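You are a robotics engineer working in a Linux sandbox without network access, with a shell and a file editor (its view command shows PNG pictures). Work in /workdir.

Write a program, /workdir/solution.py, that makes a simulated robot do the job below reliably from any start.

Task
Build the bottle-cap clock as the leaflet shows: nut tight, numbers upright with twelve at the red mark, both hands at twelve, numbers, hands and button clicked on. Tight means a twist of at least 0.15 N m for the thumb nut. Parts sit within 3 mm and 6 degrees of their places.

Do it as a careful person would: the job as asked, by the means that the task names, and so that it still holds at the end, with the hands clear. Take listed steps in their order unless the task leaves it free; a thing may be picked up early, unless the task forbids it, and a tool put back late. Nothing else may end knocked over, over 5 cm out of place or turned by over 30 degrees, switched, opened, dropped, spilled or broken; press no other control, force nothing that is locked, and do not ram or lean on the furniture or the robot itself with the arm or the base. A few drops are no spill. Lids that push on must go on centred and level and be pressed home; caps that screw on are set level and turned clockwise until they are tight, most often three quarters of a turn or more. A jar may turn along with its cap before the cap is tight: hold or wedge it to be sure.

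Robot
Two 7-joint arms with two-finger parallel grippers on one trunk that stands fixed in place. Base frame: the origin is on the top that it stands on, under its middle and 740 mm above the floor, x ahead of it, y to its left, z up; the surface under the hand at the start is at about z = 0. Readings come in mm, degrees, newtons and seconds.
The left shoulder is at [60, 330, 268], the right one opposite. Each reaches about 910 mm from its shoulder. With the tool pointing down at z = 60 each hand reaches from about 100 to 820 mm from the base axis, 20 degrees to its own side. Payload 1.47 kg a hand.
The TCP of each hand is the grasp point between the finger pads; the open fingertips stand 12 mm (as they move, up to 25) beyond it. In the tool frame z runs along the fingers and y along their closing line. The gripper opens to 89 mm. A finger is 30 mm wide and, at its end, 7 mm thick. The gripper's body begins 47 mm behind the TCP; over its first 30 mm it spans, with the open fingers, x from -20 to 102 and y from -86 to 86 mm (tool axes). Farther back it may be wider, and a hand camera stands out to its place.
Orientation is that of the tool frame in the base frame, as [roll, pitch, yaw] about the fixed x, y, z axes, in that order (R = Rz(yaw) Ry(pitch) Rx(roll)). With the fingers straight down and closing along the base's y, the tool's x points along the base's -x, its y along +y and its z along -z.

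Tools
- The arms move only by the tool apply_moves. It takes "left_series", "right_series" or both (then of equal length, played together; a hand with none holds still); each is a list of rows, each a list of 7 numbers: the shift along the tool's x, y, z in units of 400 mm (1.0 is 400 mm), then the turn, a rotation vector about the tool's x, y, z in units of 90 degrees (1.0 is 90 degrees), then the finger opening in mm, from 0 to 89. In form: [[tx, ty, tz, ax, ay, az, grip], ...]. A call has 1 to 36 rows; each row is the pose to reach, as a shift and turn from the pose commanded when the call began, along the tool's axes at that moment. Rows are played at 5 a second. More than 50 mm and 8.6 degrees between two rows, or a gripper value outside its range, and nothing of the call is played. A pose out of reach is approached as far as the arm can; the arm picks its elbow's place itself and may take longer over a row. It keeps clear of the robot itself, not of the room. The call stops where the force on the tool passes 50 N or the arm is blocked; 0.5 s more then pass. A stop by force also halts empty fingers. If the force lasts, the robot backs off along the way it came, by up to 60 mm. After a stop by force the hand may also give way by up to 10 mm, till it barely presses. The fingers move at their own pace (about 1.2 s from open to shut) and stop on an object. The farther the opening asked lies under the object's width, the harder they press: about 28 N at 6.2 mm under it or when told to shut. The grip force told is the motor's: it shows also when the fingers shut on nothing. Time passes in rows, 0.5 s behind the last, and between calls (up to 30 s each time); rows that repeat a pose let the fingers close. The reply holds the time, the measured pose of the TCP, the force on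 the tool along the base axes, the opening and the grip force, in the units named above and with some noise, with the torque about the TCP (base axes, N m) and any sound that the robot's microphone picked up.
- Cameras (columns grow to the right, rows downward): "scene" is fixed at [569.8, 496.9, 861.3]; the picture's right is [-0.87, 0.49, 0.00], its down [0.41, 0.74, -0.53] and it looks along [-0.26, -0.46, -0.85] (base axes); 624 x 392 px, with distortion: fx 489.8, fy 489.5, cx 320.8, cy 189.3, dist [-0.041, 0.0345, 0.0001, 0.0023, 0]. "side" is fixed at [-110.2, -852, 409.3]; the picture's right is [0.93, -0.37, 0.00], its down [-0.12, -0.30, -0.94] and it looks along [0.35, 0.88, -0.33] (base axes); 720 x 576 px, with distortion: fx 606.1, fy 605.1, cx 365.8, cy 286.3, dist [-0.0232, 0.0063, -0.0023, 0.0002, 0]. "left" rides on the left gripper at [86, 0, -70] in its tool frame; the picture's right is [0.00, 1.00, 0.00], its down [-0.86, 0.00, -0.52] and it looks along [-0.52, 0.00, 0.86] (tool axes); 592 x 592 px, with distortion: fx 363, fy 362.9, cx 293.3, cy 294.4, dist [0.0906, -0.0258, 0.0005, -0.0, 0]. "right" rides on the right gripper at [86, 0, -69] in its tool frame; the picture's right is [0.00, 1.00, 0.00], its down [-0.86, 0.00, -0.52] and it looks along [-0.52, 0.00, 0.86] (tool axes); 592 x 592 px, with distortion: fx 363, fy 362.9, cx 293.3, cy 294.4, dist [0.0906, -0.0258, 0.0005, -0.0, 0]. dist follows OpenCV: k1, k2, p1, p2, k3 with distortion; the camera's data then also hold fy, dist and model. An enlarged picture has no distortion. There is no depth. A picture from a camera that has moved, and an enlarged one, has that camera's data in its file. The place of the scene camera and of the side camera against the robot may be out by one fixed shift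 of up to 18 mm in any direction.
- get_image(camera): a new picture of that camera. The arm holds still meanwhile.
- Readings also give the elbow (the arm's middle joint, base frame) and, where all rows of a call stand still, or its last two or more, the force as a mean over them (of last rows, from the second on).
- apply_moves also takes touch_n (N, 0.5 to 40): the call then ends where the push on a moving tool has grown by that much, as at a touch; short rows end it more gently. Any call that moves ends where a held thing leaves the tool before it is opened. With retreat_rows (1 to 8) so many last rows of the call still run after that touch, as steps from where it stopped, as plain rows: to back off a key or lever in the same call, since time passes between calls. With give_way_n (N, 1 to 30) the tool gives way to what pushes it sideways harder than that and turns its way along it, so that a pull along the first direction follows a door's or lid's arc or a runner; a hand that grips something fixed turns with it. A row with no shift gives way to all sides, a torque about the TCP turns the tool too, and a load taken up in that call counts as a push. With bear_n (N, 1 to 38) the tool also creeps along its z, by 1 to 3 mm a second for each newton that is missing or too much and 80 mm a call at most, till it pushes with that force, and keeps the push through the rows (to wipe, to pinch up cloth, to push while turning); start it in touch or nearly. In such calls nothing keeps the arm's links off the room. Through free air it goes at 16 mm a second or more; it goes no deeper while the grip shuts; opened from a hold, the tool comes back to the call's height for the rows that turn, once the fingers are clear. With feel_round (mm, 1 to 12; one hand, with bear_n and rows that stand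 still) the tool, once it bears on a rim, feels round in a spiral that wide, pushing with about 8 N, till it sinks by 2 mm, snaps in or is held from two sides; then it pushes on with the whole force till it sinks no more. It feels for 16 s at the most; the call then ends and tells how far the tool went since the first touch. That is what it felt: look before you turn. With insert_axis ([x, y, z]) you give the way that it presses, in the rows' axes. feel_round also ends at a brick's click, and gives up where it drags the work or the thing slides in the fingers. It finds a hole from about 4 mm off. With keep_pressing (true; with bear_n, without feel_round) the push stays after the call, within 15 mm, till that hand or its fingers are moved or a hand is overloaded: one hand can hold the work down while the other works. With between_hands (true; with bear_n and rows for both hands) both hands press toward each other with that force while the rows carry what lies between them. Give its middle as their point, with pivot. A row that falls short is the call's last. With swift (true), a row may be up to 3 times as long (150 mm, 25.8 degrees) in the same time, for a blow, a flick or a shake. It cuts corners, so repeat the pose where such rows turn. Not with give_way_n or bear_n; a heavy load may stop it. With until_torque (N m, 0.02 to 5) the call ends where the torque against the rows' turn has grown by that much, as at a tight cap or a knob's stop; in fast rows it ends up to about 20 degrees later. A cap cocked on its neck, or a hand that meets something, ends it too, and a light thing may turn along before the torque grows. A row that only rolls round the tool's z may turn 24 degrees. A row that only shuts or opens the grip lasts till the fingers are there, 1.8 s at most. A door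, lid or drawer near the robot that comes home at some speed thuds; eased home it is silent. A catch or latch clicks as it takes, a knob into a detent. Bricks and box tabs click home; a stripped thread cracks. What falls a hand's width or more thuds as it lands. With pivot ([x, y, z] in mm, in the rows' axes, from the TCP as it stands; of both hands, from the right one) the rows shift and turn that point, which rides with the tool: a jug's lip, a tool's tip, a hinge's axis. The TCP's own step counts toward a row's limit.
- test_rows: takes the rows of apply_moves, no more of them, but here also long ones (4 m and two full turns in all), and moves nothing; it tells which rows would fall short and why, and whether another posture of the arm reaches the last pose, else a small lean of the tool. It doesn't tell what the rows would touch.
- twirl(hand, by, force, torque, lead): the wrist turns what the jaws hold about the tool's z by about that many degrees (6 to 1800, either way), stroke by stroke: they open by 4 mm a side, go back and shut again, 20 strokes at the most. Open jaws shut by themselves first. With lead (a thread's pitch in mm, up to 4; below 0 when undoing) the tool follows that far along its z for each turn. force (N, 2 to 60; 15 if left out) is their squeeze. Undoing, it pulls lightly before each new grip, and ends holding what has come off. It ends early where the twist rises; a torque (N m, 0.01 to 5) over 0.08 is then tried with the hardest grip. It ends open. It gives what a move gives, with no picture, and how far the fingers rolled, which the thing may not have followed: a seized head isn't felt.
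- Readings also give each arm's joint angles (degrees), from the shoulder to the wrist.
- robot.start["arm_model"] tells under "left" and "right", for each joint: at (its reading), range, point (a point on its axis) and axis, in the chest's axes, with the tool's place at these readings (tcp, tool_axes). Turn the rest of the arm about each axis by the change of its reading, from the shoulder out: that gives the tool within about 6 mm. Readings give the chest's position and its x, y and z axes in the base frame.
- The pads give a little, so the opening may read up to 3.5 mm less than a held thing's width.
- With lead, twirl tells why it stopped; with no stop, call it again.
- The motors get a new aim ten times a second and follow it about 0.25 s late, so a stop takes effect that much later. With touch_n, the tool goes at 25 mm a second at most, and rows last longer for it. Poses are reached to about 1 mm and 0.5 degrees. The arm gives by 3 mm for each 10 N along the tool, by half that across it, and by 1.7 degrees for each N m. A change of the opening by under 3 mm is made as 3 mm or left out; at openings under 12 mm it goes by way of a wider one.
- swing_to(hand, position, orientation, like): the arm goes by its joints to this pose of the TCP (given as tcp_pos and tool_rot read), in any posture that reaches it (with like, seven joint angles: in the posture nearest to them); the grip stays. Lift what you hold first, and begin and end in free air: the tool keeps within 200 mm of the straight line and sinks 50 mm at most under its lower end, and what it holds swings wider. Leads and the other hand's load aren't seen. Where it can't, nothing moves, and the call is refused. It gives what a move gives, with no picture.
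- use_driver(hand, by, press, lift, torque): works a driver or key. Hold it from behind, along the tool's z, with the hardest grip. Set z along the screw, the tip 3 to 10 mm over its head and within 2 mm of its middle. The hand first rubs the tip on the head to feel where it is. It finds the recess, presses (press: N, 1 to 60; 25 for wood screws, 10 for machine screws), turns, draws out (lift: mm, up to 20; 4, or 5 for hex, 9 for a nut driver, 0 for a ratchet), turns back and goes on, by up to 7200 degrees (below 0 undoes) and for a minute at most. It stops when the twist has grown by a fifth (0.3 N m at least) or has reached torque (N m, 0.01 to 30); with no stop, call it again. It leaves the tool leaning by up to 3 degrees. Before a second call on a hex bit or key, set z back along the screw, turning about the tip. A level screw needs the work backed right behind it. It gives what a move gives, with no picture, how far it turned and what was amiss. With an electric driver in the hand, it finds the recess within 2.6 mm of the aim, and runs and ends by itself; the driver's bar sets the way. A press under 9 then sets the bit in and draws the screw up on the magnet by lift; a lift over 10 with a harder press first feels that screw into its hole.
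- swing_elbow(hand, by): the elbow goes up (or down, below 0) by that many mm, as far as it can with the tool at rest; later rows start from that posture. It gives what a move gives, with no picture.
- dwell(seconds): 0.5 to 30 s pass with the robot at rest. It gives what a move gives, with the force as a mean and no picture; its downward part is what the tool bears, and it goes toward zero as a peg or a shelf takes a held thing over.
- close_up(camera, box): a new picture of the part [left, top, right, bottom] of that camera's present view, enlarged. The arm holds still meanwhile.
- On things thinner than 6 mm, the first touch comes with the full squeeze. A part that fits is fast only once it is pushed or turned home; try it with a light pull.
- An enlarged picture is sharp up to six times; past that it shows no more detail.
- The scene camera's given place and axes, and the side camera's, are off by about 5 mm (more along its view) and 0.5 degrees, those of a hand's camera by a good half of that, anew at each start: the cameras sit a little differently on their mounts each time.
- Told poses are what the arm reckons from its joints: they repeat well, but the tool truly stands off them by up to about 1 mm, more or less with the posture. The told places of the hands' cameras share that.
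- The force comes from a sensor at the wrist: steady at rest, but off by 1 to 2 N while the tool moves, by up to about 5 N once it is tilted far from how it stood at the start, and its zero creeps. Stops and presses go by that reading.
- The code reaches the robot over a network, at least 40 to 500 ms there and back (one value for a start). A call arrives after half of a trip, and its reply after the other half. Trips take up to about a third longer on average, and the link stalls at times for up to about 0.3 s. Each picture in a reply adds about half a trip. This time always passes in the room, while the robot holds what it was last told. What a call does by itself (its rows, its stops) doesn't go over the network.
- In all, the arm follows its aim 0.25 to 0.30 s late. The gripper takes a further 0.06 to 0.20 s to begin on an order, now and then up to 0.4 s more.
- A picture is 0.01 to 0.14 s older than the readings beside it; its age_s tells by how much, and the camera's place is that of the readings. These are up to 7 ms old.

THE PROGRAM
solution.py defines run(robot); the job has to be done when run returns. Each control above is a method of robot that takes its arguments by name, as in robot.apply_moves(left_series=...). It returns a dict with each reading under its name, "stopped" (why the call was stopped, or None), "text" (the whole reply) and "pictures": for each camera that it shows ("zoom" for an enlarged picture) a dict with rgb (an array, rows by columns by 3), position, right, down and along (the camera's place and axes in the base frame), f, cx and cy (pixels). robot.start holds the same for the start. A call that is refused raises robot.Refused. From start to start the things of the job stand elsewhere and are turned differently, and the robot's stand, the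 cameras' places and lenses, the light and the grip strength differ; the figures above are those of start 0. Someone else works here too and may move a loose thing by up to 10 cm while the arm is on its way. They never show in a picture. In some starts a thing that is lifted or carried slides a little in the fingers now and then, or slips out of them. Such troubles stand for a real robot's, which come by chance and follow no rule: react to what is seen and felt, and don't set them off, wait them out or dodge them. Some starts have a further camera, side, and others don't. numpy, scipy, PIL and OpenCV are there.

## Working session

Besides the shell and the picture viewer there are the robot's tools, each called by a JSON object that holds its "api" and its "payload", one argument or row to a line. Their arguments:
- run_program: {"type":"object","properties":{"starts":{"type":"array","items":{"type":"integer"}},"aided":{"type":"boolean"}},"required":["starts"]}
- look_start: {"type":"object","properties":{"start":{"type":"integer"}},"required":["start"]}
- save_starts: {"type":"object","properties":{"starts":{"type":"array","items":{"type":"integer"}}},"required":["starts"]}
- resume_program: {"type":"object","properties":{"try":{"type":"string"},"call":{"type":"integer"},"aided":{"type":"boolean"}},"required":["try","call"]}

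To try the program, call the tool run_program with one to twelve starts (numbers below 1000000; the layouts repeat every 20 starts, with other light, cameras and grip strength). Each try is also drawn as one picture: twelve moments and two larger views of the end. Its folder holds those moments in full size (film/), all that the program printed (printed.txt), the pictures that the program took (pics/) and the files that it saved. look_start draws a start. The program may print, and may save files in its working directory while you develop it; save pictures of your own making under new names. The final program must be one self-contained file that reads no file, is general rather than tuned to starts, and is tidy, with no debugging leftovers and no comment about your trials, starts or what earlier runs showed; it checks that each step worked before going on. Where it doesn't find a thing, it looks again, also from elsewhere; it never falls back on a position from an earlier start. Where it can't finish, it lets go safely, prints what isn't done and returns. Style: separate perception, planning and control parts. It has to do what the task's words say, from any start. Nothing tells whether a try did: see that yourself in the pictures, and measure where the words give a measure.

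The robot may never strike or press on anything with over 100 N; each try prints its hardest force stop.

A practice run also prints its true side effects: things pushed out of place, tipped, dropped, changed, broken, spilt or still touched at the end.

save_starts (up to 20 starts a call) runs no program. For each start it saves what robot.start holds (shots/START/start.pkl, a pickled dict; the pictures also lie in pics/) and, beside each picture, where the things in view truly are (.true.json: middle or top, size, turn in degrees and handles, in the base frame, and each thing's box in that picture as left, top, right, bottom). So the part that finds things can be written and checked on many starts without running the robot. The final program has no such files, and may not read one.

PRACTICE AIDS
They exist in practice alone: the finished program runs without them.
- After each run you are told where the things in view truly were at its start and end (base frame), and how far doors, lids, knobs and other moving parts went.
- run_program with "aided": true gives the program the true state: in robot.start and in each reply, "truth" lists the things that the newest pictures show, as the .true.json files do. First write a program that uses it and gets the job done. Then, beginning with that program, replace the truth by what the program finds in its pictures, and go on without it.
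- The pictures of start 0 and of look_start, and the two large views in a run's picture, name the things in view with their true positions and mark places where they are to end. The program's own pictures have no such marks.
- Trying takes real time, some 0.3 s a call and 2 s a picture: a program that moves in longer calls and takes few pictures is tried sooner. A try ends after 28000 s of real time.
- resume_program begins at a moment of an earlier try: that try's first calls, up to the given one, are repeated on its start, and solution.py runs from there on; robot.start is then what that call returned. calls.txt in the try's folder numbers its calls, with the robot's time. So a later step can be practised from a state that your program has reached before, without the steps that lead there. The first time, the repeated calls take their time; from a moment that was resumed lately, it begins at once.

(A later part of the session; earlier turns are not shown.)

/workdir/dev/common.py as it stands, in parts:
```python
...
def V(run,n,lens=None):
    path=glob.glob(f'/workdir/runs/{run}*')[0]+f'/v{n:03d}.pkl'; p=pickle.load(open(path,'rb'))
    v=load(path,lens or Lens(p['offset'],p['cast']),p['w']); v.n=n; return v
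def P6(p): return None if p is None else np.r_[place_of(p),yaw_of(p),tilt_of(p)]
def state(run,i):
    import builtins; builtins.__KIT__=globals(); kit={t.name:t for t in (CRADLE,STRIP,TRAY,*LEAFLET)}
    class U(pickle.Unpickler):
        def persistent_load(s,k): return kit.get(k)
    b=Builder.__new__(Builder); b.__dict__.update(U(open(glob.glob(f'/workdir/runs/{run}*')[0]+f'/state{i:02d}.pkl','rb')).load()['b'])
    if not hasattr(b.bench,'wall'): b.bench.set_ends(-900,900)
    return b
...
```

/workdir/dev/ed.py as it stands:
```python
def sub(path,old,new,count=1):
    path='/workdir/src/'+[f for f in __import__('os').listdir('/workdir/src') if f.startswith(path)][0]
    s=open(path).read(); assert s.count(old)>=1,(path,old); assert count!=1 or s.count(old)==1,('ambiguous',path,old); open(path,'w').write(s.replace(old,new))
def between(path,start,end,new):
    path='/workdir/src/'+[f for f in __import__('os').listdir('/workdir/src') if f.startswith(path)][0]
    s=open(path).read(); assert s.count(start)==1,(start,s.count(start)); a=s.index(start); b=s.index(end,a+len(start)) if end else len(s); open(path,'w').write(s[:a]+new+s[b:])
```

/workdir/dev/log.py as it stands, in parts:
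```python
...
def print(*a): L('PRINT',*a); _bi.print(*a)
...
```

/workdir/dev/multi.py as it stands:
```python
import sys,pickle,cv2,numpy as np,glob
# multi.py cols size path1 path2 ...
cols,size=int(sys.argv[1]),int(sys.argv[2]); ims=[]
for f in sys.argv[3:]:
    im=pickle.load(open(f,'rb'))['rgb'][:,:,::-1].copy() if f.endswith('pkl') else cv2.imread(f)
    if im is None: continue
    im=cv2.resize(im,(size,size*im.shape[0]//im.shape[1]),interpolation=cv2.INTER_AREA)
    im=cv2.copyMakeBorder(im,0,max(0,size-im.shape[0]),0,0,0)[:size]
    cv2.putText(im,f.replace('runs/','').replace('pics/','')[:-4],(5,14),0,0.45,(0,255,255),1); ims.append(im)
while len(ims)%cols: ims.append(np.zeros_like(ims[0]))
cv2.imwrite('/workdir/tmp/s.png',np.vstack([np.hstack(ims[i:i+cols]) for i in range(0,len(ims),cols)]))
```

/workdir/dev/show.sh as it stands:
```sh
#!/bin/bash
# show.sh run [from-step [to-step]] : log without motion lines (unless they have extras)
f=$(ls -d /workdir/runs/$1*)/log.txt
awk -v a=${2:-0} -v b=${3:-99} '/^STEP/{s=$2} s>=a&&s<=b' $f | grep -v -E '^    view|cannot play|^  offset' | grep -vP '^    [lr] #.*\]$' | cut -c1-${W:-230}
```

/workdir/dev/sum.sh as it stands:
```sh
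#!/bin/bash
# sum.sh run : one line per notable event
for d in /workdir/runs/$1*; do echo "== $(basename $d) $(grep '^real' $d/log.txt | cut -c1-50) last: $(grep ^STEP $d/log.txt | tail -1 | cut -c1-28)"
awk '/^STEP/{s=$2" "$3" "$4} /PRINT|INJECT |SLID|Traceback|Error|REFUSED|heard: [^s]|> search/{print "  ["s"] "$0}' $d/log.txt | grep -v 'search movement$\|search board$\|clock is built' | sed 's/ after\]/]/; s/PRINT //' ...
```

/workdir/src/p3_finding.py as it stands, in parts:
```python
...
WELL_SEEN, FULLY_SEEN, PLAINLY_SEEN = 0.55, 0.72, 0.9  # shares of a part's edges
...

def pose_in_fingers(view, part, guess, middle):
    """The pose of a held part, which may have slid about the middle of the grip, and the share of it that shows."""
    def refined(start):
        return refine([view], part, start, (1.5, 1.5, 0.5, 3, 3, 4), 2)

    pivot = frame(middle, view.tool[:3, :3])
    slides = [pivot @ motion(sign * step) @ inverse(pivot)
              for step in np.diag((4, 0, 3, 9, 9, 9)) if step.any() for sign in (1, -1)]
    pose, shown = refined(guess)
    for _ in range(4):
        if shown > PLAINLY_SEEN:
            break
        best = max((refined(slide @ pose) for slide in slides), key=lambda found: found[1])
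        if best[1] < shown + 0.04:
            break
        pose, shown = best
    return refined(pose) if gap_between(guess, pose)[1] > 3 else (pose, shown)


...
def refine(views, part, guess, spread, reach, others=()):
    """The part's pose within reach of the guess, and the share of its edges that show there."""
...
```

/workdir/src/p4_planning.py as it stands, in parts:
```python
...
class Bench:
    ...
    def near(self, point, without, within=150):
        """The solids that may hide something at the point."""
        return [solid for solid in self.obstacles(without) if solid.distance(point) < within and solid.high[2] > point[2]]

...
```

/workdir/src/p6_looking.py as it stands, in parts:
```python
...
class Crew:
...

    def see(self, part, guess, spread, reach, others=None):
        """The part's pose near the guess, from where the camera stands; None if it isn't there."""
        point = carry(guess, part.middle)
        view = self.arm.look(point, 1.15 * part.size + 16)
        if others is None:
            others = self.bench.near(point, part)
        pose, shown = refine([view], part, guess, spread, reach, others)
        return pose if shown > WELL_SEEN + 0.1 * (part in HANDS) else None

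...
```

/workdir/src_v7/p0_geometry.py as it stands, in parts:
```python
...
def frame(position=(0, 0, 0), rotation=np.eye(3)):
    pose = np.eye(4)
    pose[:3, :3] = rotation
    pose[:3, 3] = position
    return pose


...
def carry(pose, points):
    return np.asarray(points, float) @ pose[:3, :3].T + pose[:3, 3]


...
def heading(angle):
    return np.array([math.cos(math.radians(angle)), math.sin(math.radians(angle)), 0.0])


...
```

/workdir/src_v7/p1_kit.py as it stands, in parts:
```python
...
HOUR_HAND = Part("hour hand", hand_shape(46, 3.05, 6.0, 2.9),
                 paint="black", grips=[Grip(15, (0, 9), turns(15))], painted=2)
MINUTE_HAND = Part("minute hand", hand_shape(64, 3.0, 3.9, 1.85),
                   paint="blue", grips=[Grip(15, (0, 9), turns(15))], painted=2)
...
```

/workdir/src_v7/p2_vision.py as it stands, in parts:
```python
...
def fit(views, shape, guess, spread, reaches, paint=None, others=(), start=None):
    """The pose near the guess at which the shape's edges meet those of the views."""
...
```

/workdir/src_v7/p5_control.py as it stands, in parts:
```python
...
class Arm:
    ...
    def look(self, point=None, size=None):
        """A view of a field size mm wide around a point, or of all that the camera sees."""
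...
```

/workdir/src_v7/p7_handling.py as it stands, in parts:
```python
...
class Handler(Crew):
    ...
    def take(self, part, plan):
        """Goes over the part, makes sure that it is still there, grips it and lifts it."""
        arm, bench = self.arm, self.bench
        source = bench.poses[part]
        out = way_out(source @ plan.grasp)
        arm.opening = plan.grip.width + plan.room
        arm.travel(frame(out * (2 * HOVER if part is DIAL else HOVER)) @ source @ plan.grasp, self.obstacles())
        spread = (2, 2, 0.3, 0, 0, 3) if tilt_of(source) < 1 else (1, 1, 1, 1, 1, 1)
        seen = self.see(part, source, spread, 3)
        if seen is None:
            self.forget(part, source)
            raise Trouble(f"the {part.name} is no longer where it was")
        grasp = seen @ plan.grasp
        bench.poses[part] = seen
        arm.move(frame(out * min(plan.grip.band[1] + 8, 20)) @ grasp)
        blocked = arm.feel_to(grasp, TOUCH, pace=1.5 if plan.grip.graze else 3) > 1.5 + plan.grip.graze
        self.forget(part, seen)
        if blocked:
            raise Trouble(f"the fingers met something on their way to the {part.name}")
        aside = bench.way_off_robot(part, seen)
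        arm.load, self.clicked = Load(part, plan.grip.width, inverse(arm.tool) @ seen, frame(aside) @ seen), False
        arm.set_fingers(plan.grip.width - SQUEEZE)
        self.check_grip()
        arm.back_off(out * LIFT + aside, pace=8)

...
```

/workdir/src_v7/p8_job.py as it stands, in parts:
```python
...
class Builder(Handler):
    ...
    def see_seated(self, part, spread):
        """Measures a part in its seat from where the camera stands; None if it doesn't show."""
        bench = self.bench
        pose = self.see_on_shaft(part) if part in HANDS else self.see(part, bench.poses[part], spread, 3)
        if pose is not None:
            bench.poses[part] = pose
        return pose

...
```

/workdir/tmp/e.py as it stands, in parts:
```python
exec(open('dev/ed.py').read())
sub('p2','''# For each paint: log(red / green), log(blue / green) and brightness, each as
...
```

```bash
cd /workdir && W=200 dev/show.sh 053_start124 19 20 | head -60; echo; W=200 dev/show.sh 053_start137 18 19 | head -24
```

```text
STEP 19 minute hand after call 691 real 916
 > put_aside minute hand [554.13, -238.28, 5.5]
  plan minute hand R grasp [574.7, -235.0, 30.9, 178.6, 10.9] to [381.7, -305.8, 35.5, 9.2, 30.0] part [382.23, -305.66, 2.68, 113.96, 10.0] room 8.0 hold [16.89, -0.0, 28.18] cpu 3.76
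 > take minute hand
  refine minute hand v [149] [554.25, -238.62, 6.13, -81.78, 47.5] d [0.31, -0.44, 0.48, 0.78, 0.63, -1.5] shown 0.57
PRINT Setback: the minute hand is no longer where it was.
 > let_go
 > search minute hand
 > locate minute hand [558.24, -255.53, 4.0]
  near minute hand [151, 152, 153] [554.22, -238.59, 5.71, -80.31, 47.48] shown 0.87 cpu 9.41
 > put_aside minute hand [554.22, -238.59, 5.71]
  plan minute hand R grasp [574.4, -235.3, 30.9, 178.5, 10.5] to [381.5, -305.8, 35.1, 9.2, 30.0] part [382.23, -305.66, 2.68, 113.96, 10.0] room 8.0 hold [16.89, -0.0, 27.68] cpu 3.28
 > take minute hand
  refine minute hand v [154] [554.02, -238.26, 5.73, -81.74, 47.34] d [-0.36, -0.1, -0.1, 0.19, 0.63, -1.42] shown 0.6
PRINT Setback: the minute hand is no longer where it was.
 > let_go
 > search minute hand
 > locate minute hand [558.11, -255.98, 4.0]
  near minute hand [156, 157, 158] [554.3, -238.5, 5.78, -80.27, 47.48] shown 0.88 cpu 8.78
 > put_aside minute hand [554.3, -238.5, 5.78]
  plan minute hand R grasp [574.5, -235.2, 31.0, 178.6, 10.5] to [344.2, -291.5, 35.1, -80.8, 30.0] part [344.34, -292.23, 2.68, 23.96, 10.0] room 8.0 hold [16.89, -0.0, 27.68] cpu 3.46
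 > take minute hand
  refine minute hand v [159] [554.01, -238.51, 5.65, -81.55, 47.3] d [-0.03, -0.1, -0.31, 0.21, 0.4, -1.45] shown 0.56
PRINT Setback: the minute hand is no longer where it was.
 > let_go
 > search minute hand
 > locate minute hand [558.33, -256.14, 4.0]
  near minute hand [161, 162, 163] [554.39, -238.51, 5.83, -80.29, 47.39] shown 0.87 cpu 9.04
 > put_aside minute hand [554.39, -238.51, 5.83]
  plan minute hand R grasp [574.5, -235.2, 31.0, 178.5, 10.5] to [344.2, -291.5, 35.1, -80.8, 30.0] part [344.34, -292.23, 2.68, 23.96, 10.0] room 8.0 hold [16.89, -0.0, 27.68] cpu 3.46
 > take minute hand
  refine minute hand v [164] [553.75, -238.5, 6.04, -80.4, 47.18] d [-0.13, -0.58, -0.33, 0.2, -0.08, -0.24] shown 0.93
 > check_load
  held minute hand v 165 [344.66, -291.76, 22.28, 24.91, 10.26] tool d [0.0, 0.2, 0.28, 0.64, 0.28, -1.48] shown 0.96
 > set_down
 > locate minute hand [370.0, -280.0, 5.84]
  near minute hand [166, 167, 168] [344.97, -290.2, 0.55, 25.0, 0.17] shown 0.85 cpu 8.76
  refine minute hand v [166, 167, 168] [344.98, -290.21, 0.6, 25.01, 0.0] d [-0.0, -0.01, 0.05, 0.0, 0.0, 0.01] shown 0.84
  plan minute hand R grasp [345.0, -290.2, 28.3, 40.0, 0.0] to [346.7, 99.9, 84.2, 15.2, 0.2] part [346.78, 99.97, 56.47, 0.22, 0.19] room 8.0 hold [0.0, -0.0, 27.73] cpu 0.27
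 > take minute hand
  refine minute hand v [169] [344.99, -290.19, 0.43, 24.93, 0.0] d [0.02, 0.01, -0.18, 0.0, 0.0, -0.08] shown 0.96
 > insert minute hand
 > check_load
  held minute hand v 170 [348.26, 99.8, 83.22, 0.78, 0.41] tool d [0.93, 0.58, -0.19, -0.5, -0.07, -0.35] shown 0.92
  agree dial [171] [345.39, 99.48, 27.96, 0.21, 0.21] 0.96
    r #816 1399.3 [345.9, 100.6, 85.0, 15.0, 0.8] w 14.4 F [0.7, 0.0, 0.4] stopped in row 11 (right hand): TOUCH
 > aim minute hand
  onshaft minute hand v 172 [0.4, 0.36, 1.83, -0.27, 3.32] shown 0.93
 > touch_top minute hand
    r #822 1406.8 [346.8, 100.7, 91.4, 0.0, 0.2] w 9.6 F [0.7, 0.1, 0.3] stopped in row 6 (right hand): TOUCH
  onshaft minute hand v 173 [0.65, 0.04, 1.43, -0.23, 0.48] shown 0.89
 > press_home minute hand
    r #826 1413.5 [347.2, 103.1, 90.2, 0.2, 0.3] w 10.3 F [-2.7, -2.5, 17.1] heard: snap
 > confirm minute hand
  agree dial [174] [345.22, 99.31, 28.04, 0.27, 0.16] 0.98
  onshaft minute hand v 175 [0.08, 0.41, 0.54, -0.02, 0.26] shown 0.82
STEP 20 button after call 835 real 1097
 > put_aside button [481.79, -361.75, 6.41]
  plan button R grasp [486.2, -348.8, 29.0, 73.8, 1.7] to [476.2, -417.1, 29.1, -11.8, 55.0] part [486.77, -419.33, 4.98, -11.8, 35.0] room 8.0 hold [-13.5, -0.0, 22.69] cpu 3.67
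 > take button

STEP 18 hour hand after call 625 real 861
 > put_aside hour hand [378.36, -222.2, 4.04]
  plan hour hand R grasp [371.4, -220.0, 33.2, 2.7, 36.1] to [338.9, -214.2, 27.7, 25.7, 0.0] part [328.56, -219.2, 0.0, 85.7, 0.0] room 8.0 hold [-11.5, -0.0, 27.73] cpu 4.95
 > take hour hand
  refine hour hand v [133] [378.66, -221.6, 2.11, 68.91, 36.6] d [0.22, 1.11, -1.7, 0.43, -2.31, 2.95] shown 0.26
PRINT Setback: the hour hand is no longer where it was.
 > let_go
 > search hour hand
 > locate hour hand [379.53, -212.54, 4.0]
  near hour hand [135, 136, 137] [376.83, -222.81, 4.23, 65.14, 36.43] shown 0.87 cpu 3.59
 > put_aside hour hand [376.83, -222.81, 4.23]
  plan hour hand R grasp [369.8, -220.4, 33.3, 3.0, 36.4] to [338.9, -214.2, 27.7, 25.7, 0.0] part [328.56, -219.2, 0.0, 85.7, 0.0] room 8.0 hold [-11.5, -0.0, 27.73] cpu 4.32
 > take hour hand
  refine hour hand v [138] [375.76, -222.12, 3.75, 65.08, 36.4] d [0.07, 1.33, 0.29, -0.07, 0.27, 0.11] shown 0.87
 > check_load
  SLID hour hand v 139 [327.29, -218.05, 19.0, 84.58, 4.63] tool d [-0.48, -0.88, 1.16, 3.46, -3.05, 1.22] shown 0.95
 > set_down
 > locate hour hand [330.0, -200.0, 4.5]
  near hour hand [140, 141, 142] [329.5, -218.96, 0.7, 85.64, 0.16] shown 0.86 cpu 3.58
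  refine hour hand v [140, 141, 142] [329.51, -218.95, 0.69, 85.67, 0.0] d [0.01, -0.01, -0.01, 0.0, 0.0, 0.04] shown 0.85
  plan hour hand R grasp [329.5, -219.0, 26.9, 85.7, 0.0] to [343.7, 100.5, 71.6, -0.0, 0.1] part [343.74, 100.45, 45.32, -0.0, 0.14] room 8.0 hold [0.0, -0.0, 26.23] cpu 0.16
 > measure_shaft
  agree dial [145] [344.37, 100.03, 27.26, -0.15, 0.13] 0.98
  agree shaft [143, 144] [343.8, 100.88, 10.92, -0.29, 0.79] 0.72
```

```bash
cd /workdir && python3 dev/multi.py 3 592 runs/053_start124/o149.jpg runs/053_start124/o154.jpg runs/053_start124/o164.jpg runs/053_start137/o133.jpg runs/053_start137/o138.jpg runs/053_start137/o136.jpg; grep -n 'near hour' runs/053_start137/log.txt | head -2
```

```text
173:  near hour hand [39, 40, 41] [378.36, -222.2, 4.04, 65.06, 36.09] shown 0.91 cpu 3.96
868:  near hour hand [135, 136, 137] [376.83, -222.81, 4.23, 65.14, 36.43] shown 0.87 cpu 3.59
```

View /workdir/tmp/s.png

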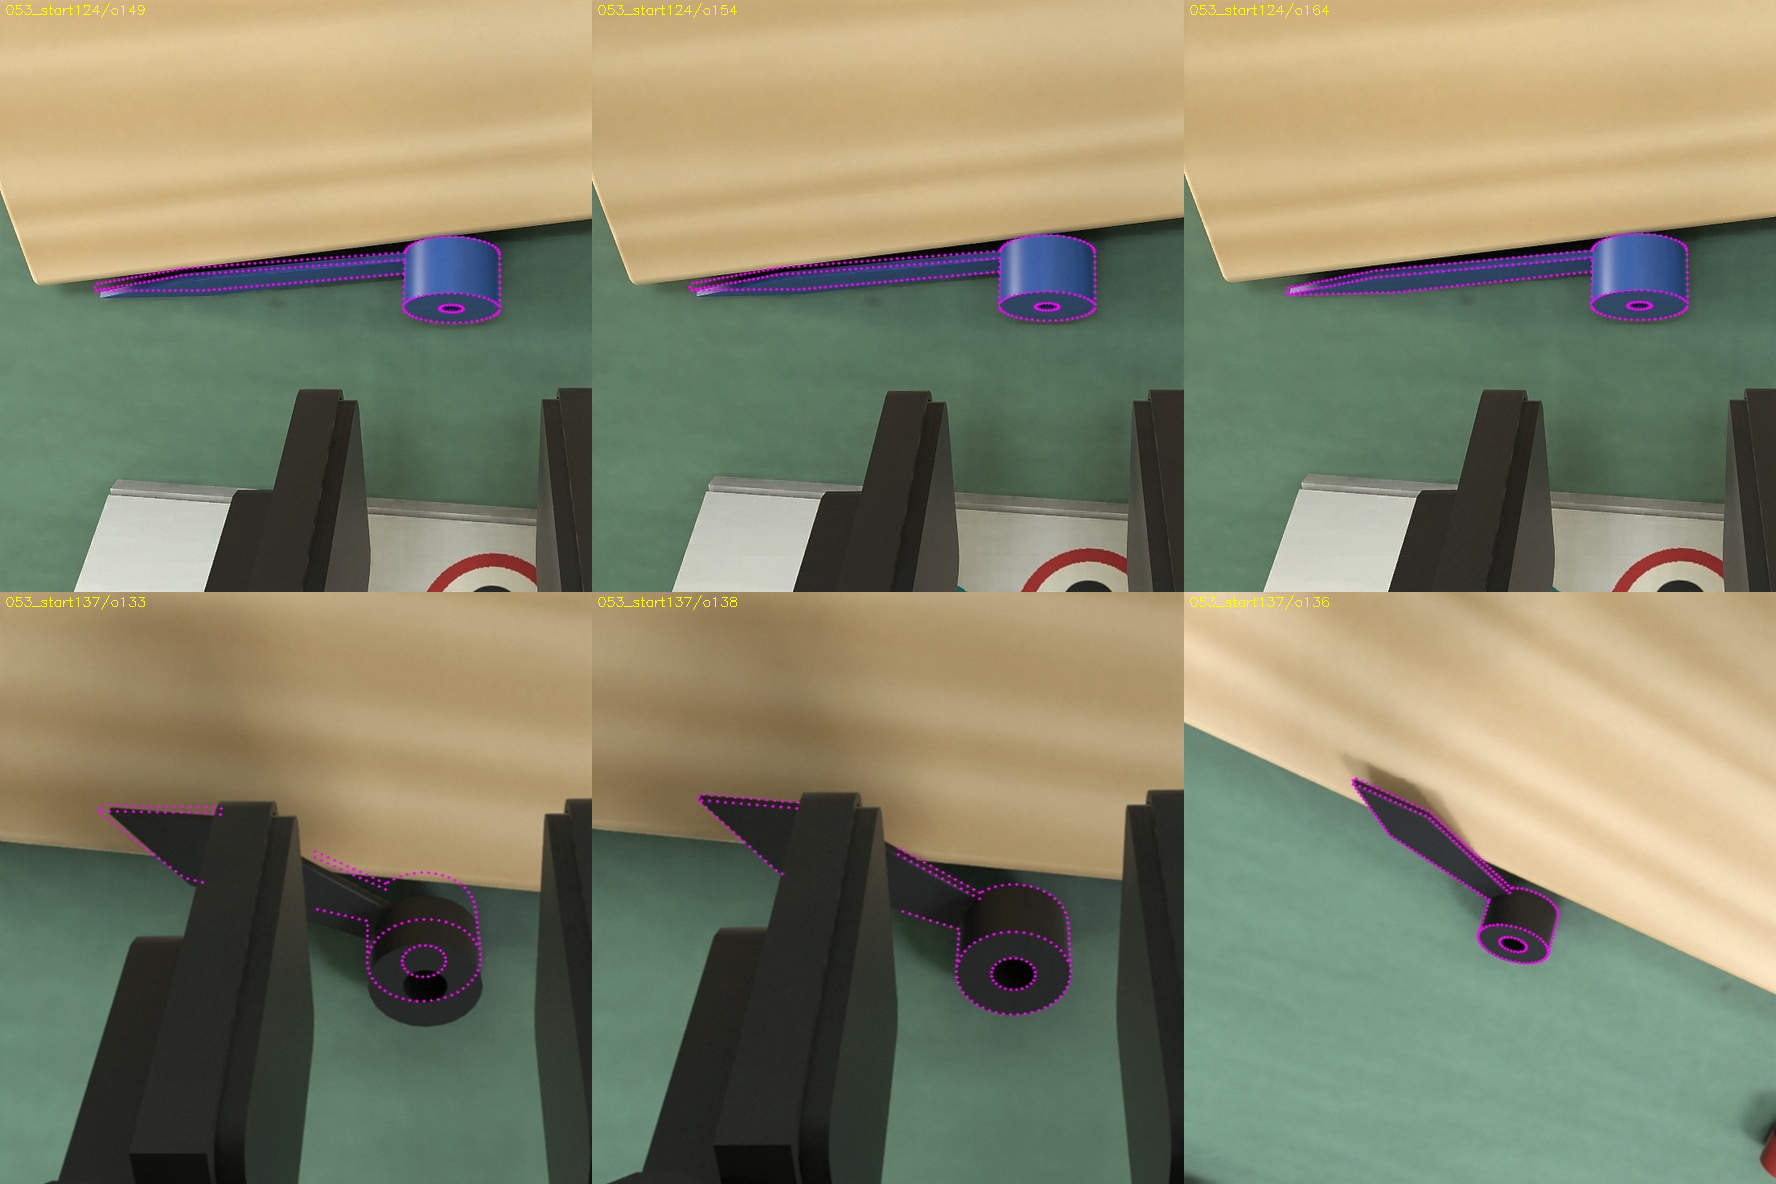

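```bash
cd /workdir && python3 - <<'EOF'
exec(open('dev/ed.py').read())
sub('p3','''def pose_in_fingers(view, part, guess, middle):''','''def pose_about(view, part, guess, spread, others):
    """The pose of a part within a few mm of the guess, and the share of it that shows; other edges may mislead a first fit."""
    found = [refine([view], part, guess, spread, 3, others)]
    if found[0][1] < FULLY_SEEN:
        steps = [np.zeros(3)] + [2 * heading(angle) for angle in range(0, 360, 60)]
        found += [refine([view], part, frame(step) @ guess, spread, 1, others) for step in steps]
    return max(found, key=lambda result: result[1])


def pose_in_fingers(view, part, guess, middle):''')
between('p6','    def see(self, part, guess, spread, reach, others=None):','        return pose if shown > WELL_SEEN + 0.1','''    def see(self, part, guess, spread):
        """The part's pose near the guess, from where the camera stands; None if it isn't there."""
        point = carry(guess, part.middle)
        view = self.arm.look(point, 1.15 * part.size + 16)
        pose, shown = pose_about(view, part, guess, spread, self.bench.near(point, part))
''')
sub('p7','self.see(part, source, spread, 3)','self.see(part, source, spread)')
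sub('p8','self.see(part, bench.poses[part], spread, 3)','self.see(part, bench.poses[part], spread)')
EOF
grep -n 'self.see(' src/*; cat > tmp/a.py <<'EOF'
exec(open('/workdir/dev/common.py').read())
import time
for run,step,part,ns in (('053_start124',19,MINUTE_HAND,(149,154,159)),('053_start137',18,HOUR_HAND,(133,))):
    b=state(run,step).bench; g=b.poses[part]
    for n in ns:
        t=time.process_time(); p,s=pose_about(V(run,n),part,g,(1,1,1,1,1,1),b.near(carry(g,part.middle),part)); print(P6(g),P6(p),s,time.process_time()-t)
EOF
python3 tmp/a.py; W=200 dev/show.sh 053_start126 1 2 | head -40
```

```text
src/p7_handling.py:54:        seen = self.see(part, source, spread)
src/p8_job.py:96:        pose = self.see_on_shaft(part) if part in HANDS else self.see(part, bench.poses[part], spread)
[ 554.13 -238.28    5.5   -80.3    48.22] [ 554.21 -238.7     6.24  -80.38   47.37] 0.9113475177304965 0.18706438199999997
[ 554.13 -238.28    5.5   -80.3    48.22] [ 553.88 -238.29    6.01  -80.38   47.38] 0.9361702127659575 0.19135995299999986
[ 554.13 -238.28    5.5   -80.3    48.22] [ 554.   -238.59    5.61  -80.42   47.35] 0.925531914893617 0.18697564300000002
[ 378.36 -222.2     4.04   65.06   36.09] [ 375.64 -222.06    3.49   65.02   36.34] 0.8681318681318682 0.175526525
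STEP 1 movement after call 18 real 26
 > search movement
 > locate movement [196.85, 376.0, 4.0]
  agree cradle [6] [344.21, 200.44, -2.87, -0.12, 0.44] 0.87
  agree cradle [7] [343.89, 198.91, -3.24, -0.05, 0.18] 0.91
  agree cradle [8] [343.67, 199.65, -2.98, -0.03, 0.31] 0.83
  agree cradle [9] [344.42, 200.26, -3.09, -0.15, 0.4] 0.82
  agree cradle [10] [345.04, 199.57, -3.26, -0.03, 0.16] 0.84
  lens [-0.26, 0.94, -3.04, -0.04, 0.14, 0.29] [-0.04, -0.03]
  agree cradle [6, 7, 8, 9, 10] [344.3, 199.55, 0.0, -0.26, 0.08] 0.85
  near movement [11, 12, 13] [195.07, 373.69, -0.2, 26.09, 0.24] shown 0.8 cpu 7.57
  refine movement v [11, 12, 13] [195.16, 373.66, -0.18, 26.1, 0.0] d [0.07, -0.06, 0.02, 0.0, 0.0, 0.01] shown 0.82
  plan movement L grasp [196.4, 373.9, 45.5, 11.1, 20.0] to [345.5, 199.1, 57.7, -15.2, 20.0] part [344.3, 199.54, 12.0, -0.26, 0.08] room 8.0 hold [14.41, -0.0, 43.36] cpu 1.54
 > take movement
  refine movement v [14] [195.67, 373.61, 0.02, 26.17, 0.0] d [0.43, -0.27, 0.2, 0.0, 0.0, 0.07] shown 0.83
 > insert movement
 > check_load
  SLID movement v 15 [335.8, 198.73, 29.32, 0.04, 9.95] tool d [-3.32, 1.4, 2.28, -2.7, -9.61, 0.76] shown 0.48
PRINT Setback: the movement does not sit in the fingers as it was taken.
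 > let_go
 > set_down
    l #63 121.8 [197.8, 374.5, 60.0, 10.9, 20.1] w 5.2 F [0.1, 0.2, 0.4] stopped in row 9 (left hand): TOUCH
 > search movement
 > locate movement [194.1, 374.33, 4.0]
  near movement [17, 18, 19] [195.5, 373.9, 0.01, 26.39, 0.33] shown 0.79 cpu 6.64
  refine movement v [17, 18, 19] [195.61, 373.82, -0.02, 26.47, 0.0] d [0.06, -0.11, -0.02, 0.0, 0.0, 0.07] shown 0.8
  plan movement L grasp [196.9, 374.1, 45.7, 11.5, 20.0] to [345.5, 199.1, 57.7, -15.2, 20.0] part [344.3, 199.54, 12.0, -0.26, 0.08] room 8.0 hold [14.41, -0.0, 43.36] cpu 1.08
 > take movement
  refine movement v [20] [195.8, 373.66, 0.06, 26.49, 0.0] d [0.1, -0.23, 0.08, 0.0, 0.0, 0.02] shown 0.83
 > insert movement
 > check_load
  held movement v 21 [344.51, 199.75, 31.9, 0.06, 0.52] tool d [-0.01, -0.02, -0.61, -0.23, -0.41, -0.24] shown 0.84
  agree cradle [22] [344.59, 199.26, 0.4, -0.26, 0.11] 0.87
    l #97 180.4 [346.1, 199.0, 57.7, -15.4, 19.2] w 7.2 F [0.3, -0.1, 0.3] stopped in row 6 (left hand): TOUCH
 > confirm movement
  refine movement v [23] [343.89, 199.16, 12.18, -0.83, 0.57] d [-1.09, 0.3, -0.6, 0.01, -0.28, -0.43] shown 0.77
STEP 2 board after call 100 real 154
 > search board
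  large board [437.7, 467.94, 35.0, -10.49, 0.0]
  agree dial [24, 25] [437.21, 468.27, 35.19, -10.6, 0.08] 0.81
```

```bash
cd /workdir && python3 dev/multi.py 3 592 runs/053_start126/o014.jpg runs/053_start126/o015.jpg runs/053_start126/o021.jpg; sed -n '/view 14 /,/view 16 /p' runs/053_start126/log.txt | cut -c1-190
```

```text
    view 14 l #49
  refine movement v [14] [195.67, 373.61, 0.02, 26.17, 0.0] d [0.43, -0.27, 0.2, 0.0, 0.0, 0.07] shown 0.83
    l #50 102.2 [196.7, 373.9, 65.8, 11.1, 20.2] w 15.6 F [-0.1, 0.1, -0.2]
    l #51 104.4 [197.3, 373.9, 45.5, 11.1, 20.2] w 15.6 F [0.0, 0.2, -0.1]
    l #52 106.2 [197.2, 373.8, 45.4, 11.1, 20.2] w 7.2 F [-0.1, 0.1, -0.1]
    l #54 107.8 [197.4, 373.7, 60.2, 11.1, 20.1] w 5.2 F [0.2, 0.2, -0.6]
 > insert movement
    l #56 111.7 [345.9, 198.5, 76.4, -15.2, 20.2] w 5.2 F [0.2, 0.3, -0.3]
 > check_load
    view 15 l #57
  SLID movement v 15 [335.8, 198.73, 29.32, 0.04, 9.95] tool d [-3.32, 1.4, 2.28, -2.7, -9.61, 0.76] shown 0.48
PRINT Setback: the movement does not sit in the fingers as it was taken.
 > let_go
    l #58 114.0 [345.8, 198.7, 76.5, -15.1, 20.3] w 5.2 F [0.5, 0.2, -0.2]
    l #60 115.5 [345.1, 198.9, 99.5, -15.1, 20.3] w 5.2 F [0.1, 0.1, -0.6]
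    l #62 119.3 [197.8, 374.2, 79.8, 11.0, 20.0] w 5.2 F [0.0, 0.0, -0.5]
 > set_down
    l #63 121.8 [197.8, 374.5, 60.0, 10.9, 20.1] w 5.2 F [0.1, 0.2, 0.4] stopped in row 9 (left hand): TOUCH
    l #64 123.2 [197.8, 374.5, 59.9, 10.9, 20.1] w 12.0 F [-0.1, 0.1, 0.0]
    l #65 124.7 [197.6, 374.3, 94.9, 10.9, 20.0] w 12.0 F [0.0, 0.0, 0.1]
    l #67 127.8 [317.4, 413.4, 259.9, 10.9, 0.3] w 12.0 F [-0.1, -0.2, 0.0]
    l #68 129.0 [317.1, 413.2, 280.1, 18.0, 0.1] w 12.0 F [-0.1, 0.0, -0.1]
    l #69 130.2 [317.2, 413.3, 280.0, 17.9, 0.2] w 12.0 F [-0.1, 0.0, 0.0]
 > search movement
    l #71 132.3 [273.2, 398.4, 290.0, 18.0, 0.4] w 88.4 F [0.0, -0.1, -0.1]
    view 16 l #72
```

View /workdir/tmp/s.png

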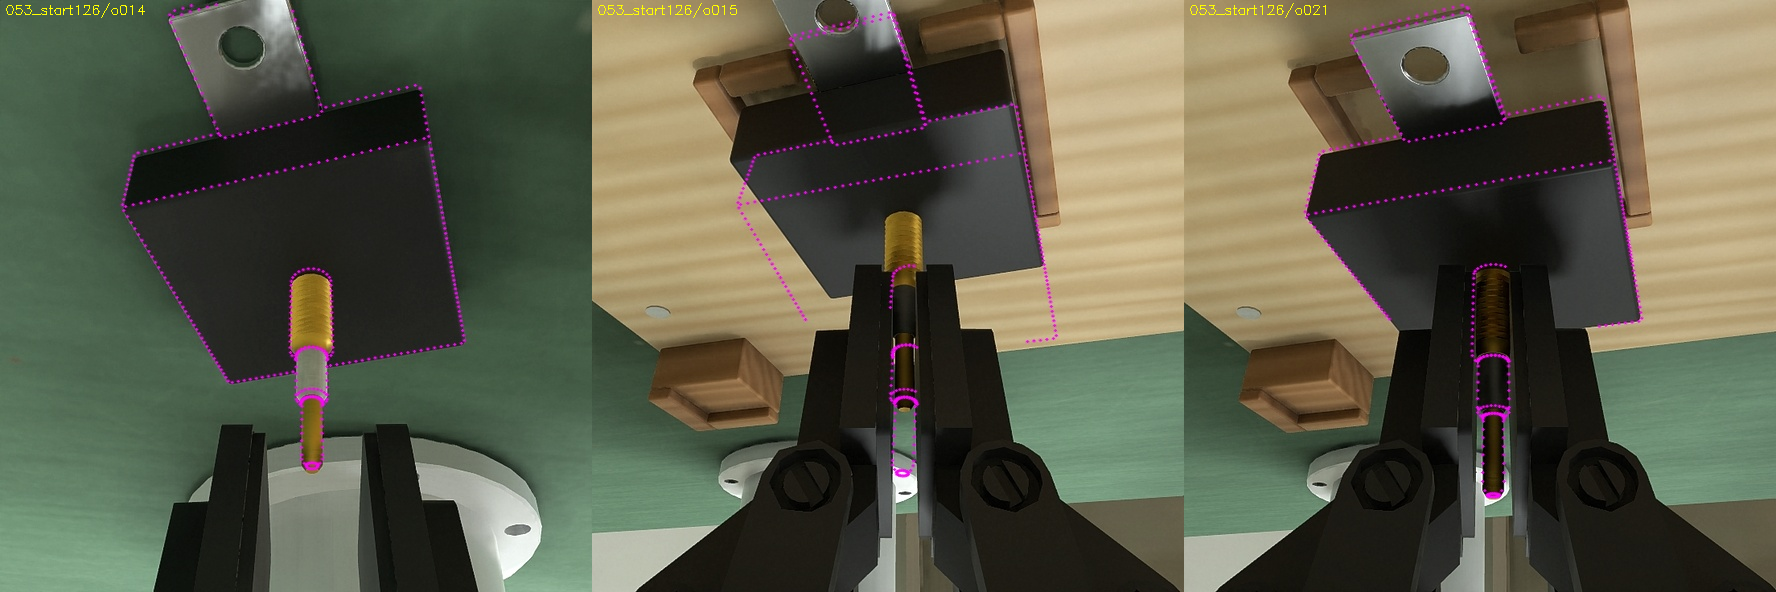

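```bash
cd /workdir && N=30 dev/sum.sh 053_start126; N=30 dev/sum.sh 053_start134; W=190 dev/show.sh 053_start126 17 18 | head -70
```

```text
== 053_start126 real 1242.81 calls 947 views 202 last: STEP 21 new after call 939 r
  [1 movement]   SLID movement v 15 [335.8, 198.73, 29.32, 0.04, 9.95] tool d [-3.32, 1.4, 2.28, -2.7, -9.61, 0.76] shown 0.48
  [1 movement] Setback: the movement does not sit in the fingers as it was taken.
  [5 nut]   SLID nut v 63 [343.79, 199.44, 76.96, 84.62, 0.2] tool d [-0.5, -0.1, 0.18, 0.01, 0.06, 5.73] shown 0.93
  [14 cap 2] Setback: the right arm was stopped in row 5 (right hand): the held thing left the tool.
  [14 cap 2]  > search cap 2
  [17 cap 11]   SLID cap 11 v 140 [417.26, 241.88, 51.23, 0.89, 7.94] tool d [-0.32, 0.04, -0.62, 7.94, -0.11, -0.29] shown 1.0
  [17 cap 11] Setback: the cap 11 catches above its seat.
  [17 cap 11]  > search cap 11
  [20 button]  > search button
  [20 button]   SLID button v 189 [334.61, -197.94, 38.66, 163.12, 101.24] tool d [-0.92, -0.49, -0.4, 3.63, 1.11, -2.95] shown 0.98
== 053_start134 real 1162.81 calls 923 views 197 last: STEP 21 new after call 915 r
  [7 cap 3] Setback: the right arm was stopped in row 17 (right hand): the held thing left the tool.
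  [7 cap 3]  > search cap 3
  [9 cap 9]   SLID cap 9 v 100 [345.4, 132.05, 48.49, -1.08, 3.6] tool d [0.43, 0.16, 1.48, 3.8, 0.14, 1.09] shown 1.0
  [10 cap 1] Setback: the cap 1 is not in the fingers; they read 23.8 mm.
  [10 cap 1]  > search cap 1
  [10 cap 1] Setback: the right arm was stopped in row 9 (right hand): the held thing left the tool.
  [10 cap 1]  > search cap 1
  [20 button]  > search button
STEP 17 cap 11 after call 652 real 919
  plan cap 11 R grasp [170.2, -79.7, 44.6, 43.6, 0.0] to [415.4, 236.9, 59.1, 75.4, 0.2] part [416.78, 241.79, 37.55, 0.38, 0.2] room 8.0 hold [5.0, -0.0, 21.59] cpu 0.55
 > take cap 11
  refine cap 11 v [139] [174.64, -75.28, 23.08, -31.35, 0.0] d [0.16, 1.27, 0.08, 0.0, 0.0, 0.0] shown 1.0
 > insert cap 11
 > check_load
  SLID cap 11 v 140 [417.26, 241.88, 51.23, 0.89, 7.94] tool d [-0.32, 0.04, -0.62, 7.94, -0.11, -0.29] shown 1.0
  agree dial [141] [346.0, 199.71, 28.1, 0.53, 0.14] 0.78
    r #668 1232.3 [412.5, 237.6, 60.8, 75.4, 7.9] w 30.4 F [-0.7, 1.0, 1.2] stopped in row 5 (right hand): TOUCH
 > check_load
  held cap 11 v 142 [416.54, 241.52, 46.55, 0.66, 0.21] tool d [0.14, 0.2, -0.1, 0.11, -0.08, 0.06] shown 1.0
    r #672 1237.3 [412.8, 237.8, 61.1, 75.4, 8.0] w 30.4 F [-0.7, 0.7, 1.4] stopped in row 6 (right hand): TOUCH
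 > check_load
  held cap 11 v 143 [416.64, 241.42, 46.08, 0.67, 0.21] tool d [-0.06, 0.04, -0.12, -0.0, 0.1, 0.0] shown 1.0
    r #676 1241.9 [413.5, 237.6, 61.0, 75.4, 7.9] w 30.4 F [-1.1, 0.5, 1.4] stopped in row 5 (right hand): TOUCH
 > check_load
  held cap 11 v 144 [417.43, 241.67, 45.99, 0.63, 0.33] tool d [0.15, -0.06, 0.09, 0.02, 0.11, 0.05] shown 1.0
    r #680 1246.9 [412.8, 238.2, 60.9, 75.4, 7.9] w 30.4 F [-0.6, 0.7, 1.4] stopped in row 6 (right hand): TOUCH
 > check_load
  held cap 11 v 145 [416.65, 242.11, 46.2, 0.62, 0.38] tool d [0.07, 0.07, 0.21, 0.05, 0.04, 0.02] shown 1.0
    r #684 1251.9 [412.0, 237.3, 61.0, 75.4, 8.0] w 30.4 F [-0.8, 0.8, 1.4] stopped in row 6 (right hand): TOUCH
 > check_load
  held cap 11 v 146 [415.96, 240.94, 46.86, 0.66, 0.32] tool d [-0.54, -0.05, -0.07, -0.04, -0.14, -0.06] shown 1.0
    r #688 1256.7 [413.2, 236.9, 61.0, 75.4, 7.9] w 30.4 F [-0.5, 0.4, 1.7] stopped in row 5 (right hand): TOUCH
 > check_load
  held cap 11 v 147 [417.42, 240.81, 46.43, 0.62, 0.27] tool d [0.49, 0.25, 0.06, 0.0, 0.05, 0.04] shown 1.0
    r #692 1261.6 [413.6, 238.5, 61.0, 75.4, 7.9] w 30.4 F [-0.5, 0.1, 1.1] stopped in row 6 (right hand): TOUCH
 > check_load
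  held cap 11 v 148 [417.55, 242.63, 46.14, 0.63, 0.29] tool d [-0.07, -0.58, -0.1, 0.01, -0.08, -0.02] shown 1.0
    r #696 1266.3 [412.0, 238.2, 61.1, 75.4, 7.9] w 30.4 F [-0.5, 0.0, 1.4] stopped in row 5 (right hand): TOUCH
 > check_load
  held cap 11 v 149 [416.62, 241.77, 46.11, 0.63, 0.26] tool d [0.05, 0.28, -0.03, 0.03, 0.05, 0.01] shown 1.0
    r #700 1271.2 [412.4, 236.4, 60.9, 75.4, 7.9] w 30.4 F [-0.5, 0.4, 1.1] stopped in row 5 (right hand): TOUCH
 > check_load
  held cap 11 v 150 [417.11, 239.68, 46.24, 0.63, 0.28] tool d [0.01, -0.01, -0.03, -0.0, 0.02, 0.01] shown 1.0
    r #704 1275.9 [414.1, 236.3, 60.9, 75.4, 7.9] w 30.4 F [-1.9, 0.9, 0.9] stopped in row 5 (right hand): TOUCH
 > check_load
  held cap 11 v 151 [418.35, 240.09, 46.23, 0.69, 0.3] tool d [-0.24, 0.26, -0.06, -0.02, -0.02, -0.07] shown 1.0
PRINT Setback: the cap 11 catches above its seat.
 > let_go
 > set_down
 > search cap 11
 > read_caps
  tray [231.42, -86.32, 0.0, -36.46, 0.0] {11: [175.0, -75.0, 23.0, -31.0]}
  plan cap 11 R grasp [171.0, -78.6, 44.6, 43.5, 0.0] to [415.4, 236.4, 59.0, 75.5, 0.1] part [416.62, 241.34, 37.46, 0.53, 0.14] room 8.0 hold [5.0, -0.0, 21.59] cpu 0.48
 > take cap 11
  refine cap 11 v [153] [174.88, -74.75, 23.04, -31.17, 0.0] d [-0.0, 0.51, 0.04, 0.0, 0.0, 0.29] shown 1.0
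 > insert cap 11
 > check_load
  held cap 11 v 154 [415.93, 241.07, 49.92, 0.25, 0.72] tool d [-0.78, 0.47, -0.05, -0.26, 0.0, 0.28] shown 1.0
  agree dial [155] [345.83, 199.59, 28.26, 0.23, 0.16] 0.76
 > aim cap 11
  refine cap 11 v [156] [416.1, 242.02, 38.47, -1.92, 0.12] d [-0.47, 0.39, 0.45, -0.42, -0.01, -2.17] shown 1.0
 > touch_top cap 11
 > press_home cap 11
    r #745 1347.2 [416.7, 242.0, 67.8, 75.2, 0.1] w 0.0 F [-4.2, -5.9, 15.0] heard: snap
 > confirm cap 11
  refine cap 11 v [157] [416.54, 242.09, 37.68, -1.99, 0.16] d [0.43, 0.08, -0.79, 0.26, -0.02, -0.08] shown 1.0
STEP 18 hour hand after call 751 real 1039
  plan hour hand R grasp [426.9, -108.1, 37.1, 72.3, 0.0] to [345.1, 199.3, 73.9, 0.2, 0.2] part [345.13, 199.38, 46.66, 0.23, 0.16] room 8.0 hold [0.0, -0.0, 27.23] cpu 0.47
 > measure_shaft
  agree dial [160] [345.39, 200.13, 27.99, 0.64, 0.16] 0.94
  agree shaft [158, 159] [345.25, 200.8, 11.56, -0.31, 0.58] 0.75
 > take hour hand
  refine hour hand v [161] [428.24, -107.49, 9.89, 72.68, 0.0] d [0.96, -1.06, 0.02, 0.0, 0.0, 0.35] shown 0.98
 > insert hour hand
 > check_load
  held hour hand v 162 [345.31, 200.48, 80.79, 2.1, 0.97] tool d [0.12, 1.07, 0.21, 0.1, -0.85, -1.31] shown 0.96
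  agree dial [163] [345.43, 200.09, 28.19, 0.61, 0.15] 0.94
    r #774 1386.9 [343.9, 201.0, 80.9, -0.7, 1.3] w 14.8 F [-0.9, 0.9, 0.2] stopped in row 15 (right hand): TOUCH
```

```bash
cd /workdir && cat dev/opt.json && echo && wc -l src/* && cat dev/build.sh && ls runs | tail -30
```

```text
{"resume":"/workdir/runs/053_start127/state01.pkl","stop":4}

   232 src/p0_geometry.py
   279 src/p1_kit.py
   270 src/p2_vision.py
   388 src/p3_finding.py
   528 src/p4_planning.py
   210 src/p5_control.py
   326 src/p6_looking.py
   255 src/p7_handling.py
   245 src/p8_job.py
  2733 total
#!/bin/bash
# build.sh [dev files...]  -> solution.py
cd /workdir; cat src/p*.py "$@" > solution.py; python3 -m py_compile solution.py && wc -l solution.py
043_start82
044_start95
045_start91
046_start103
046_start106
046_start108
046_start109
046_start110
046_start114
046_start116
046_start117
047_start114
048_start114
049_start106
050_start103
051_start114
052_start82
053_start120
053_start121
053_start122
053_start123
053_start124
053_start125
053_start126
053_start127
053_start129
053_start134
053_start136
053_start137
054_start127
```

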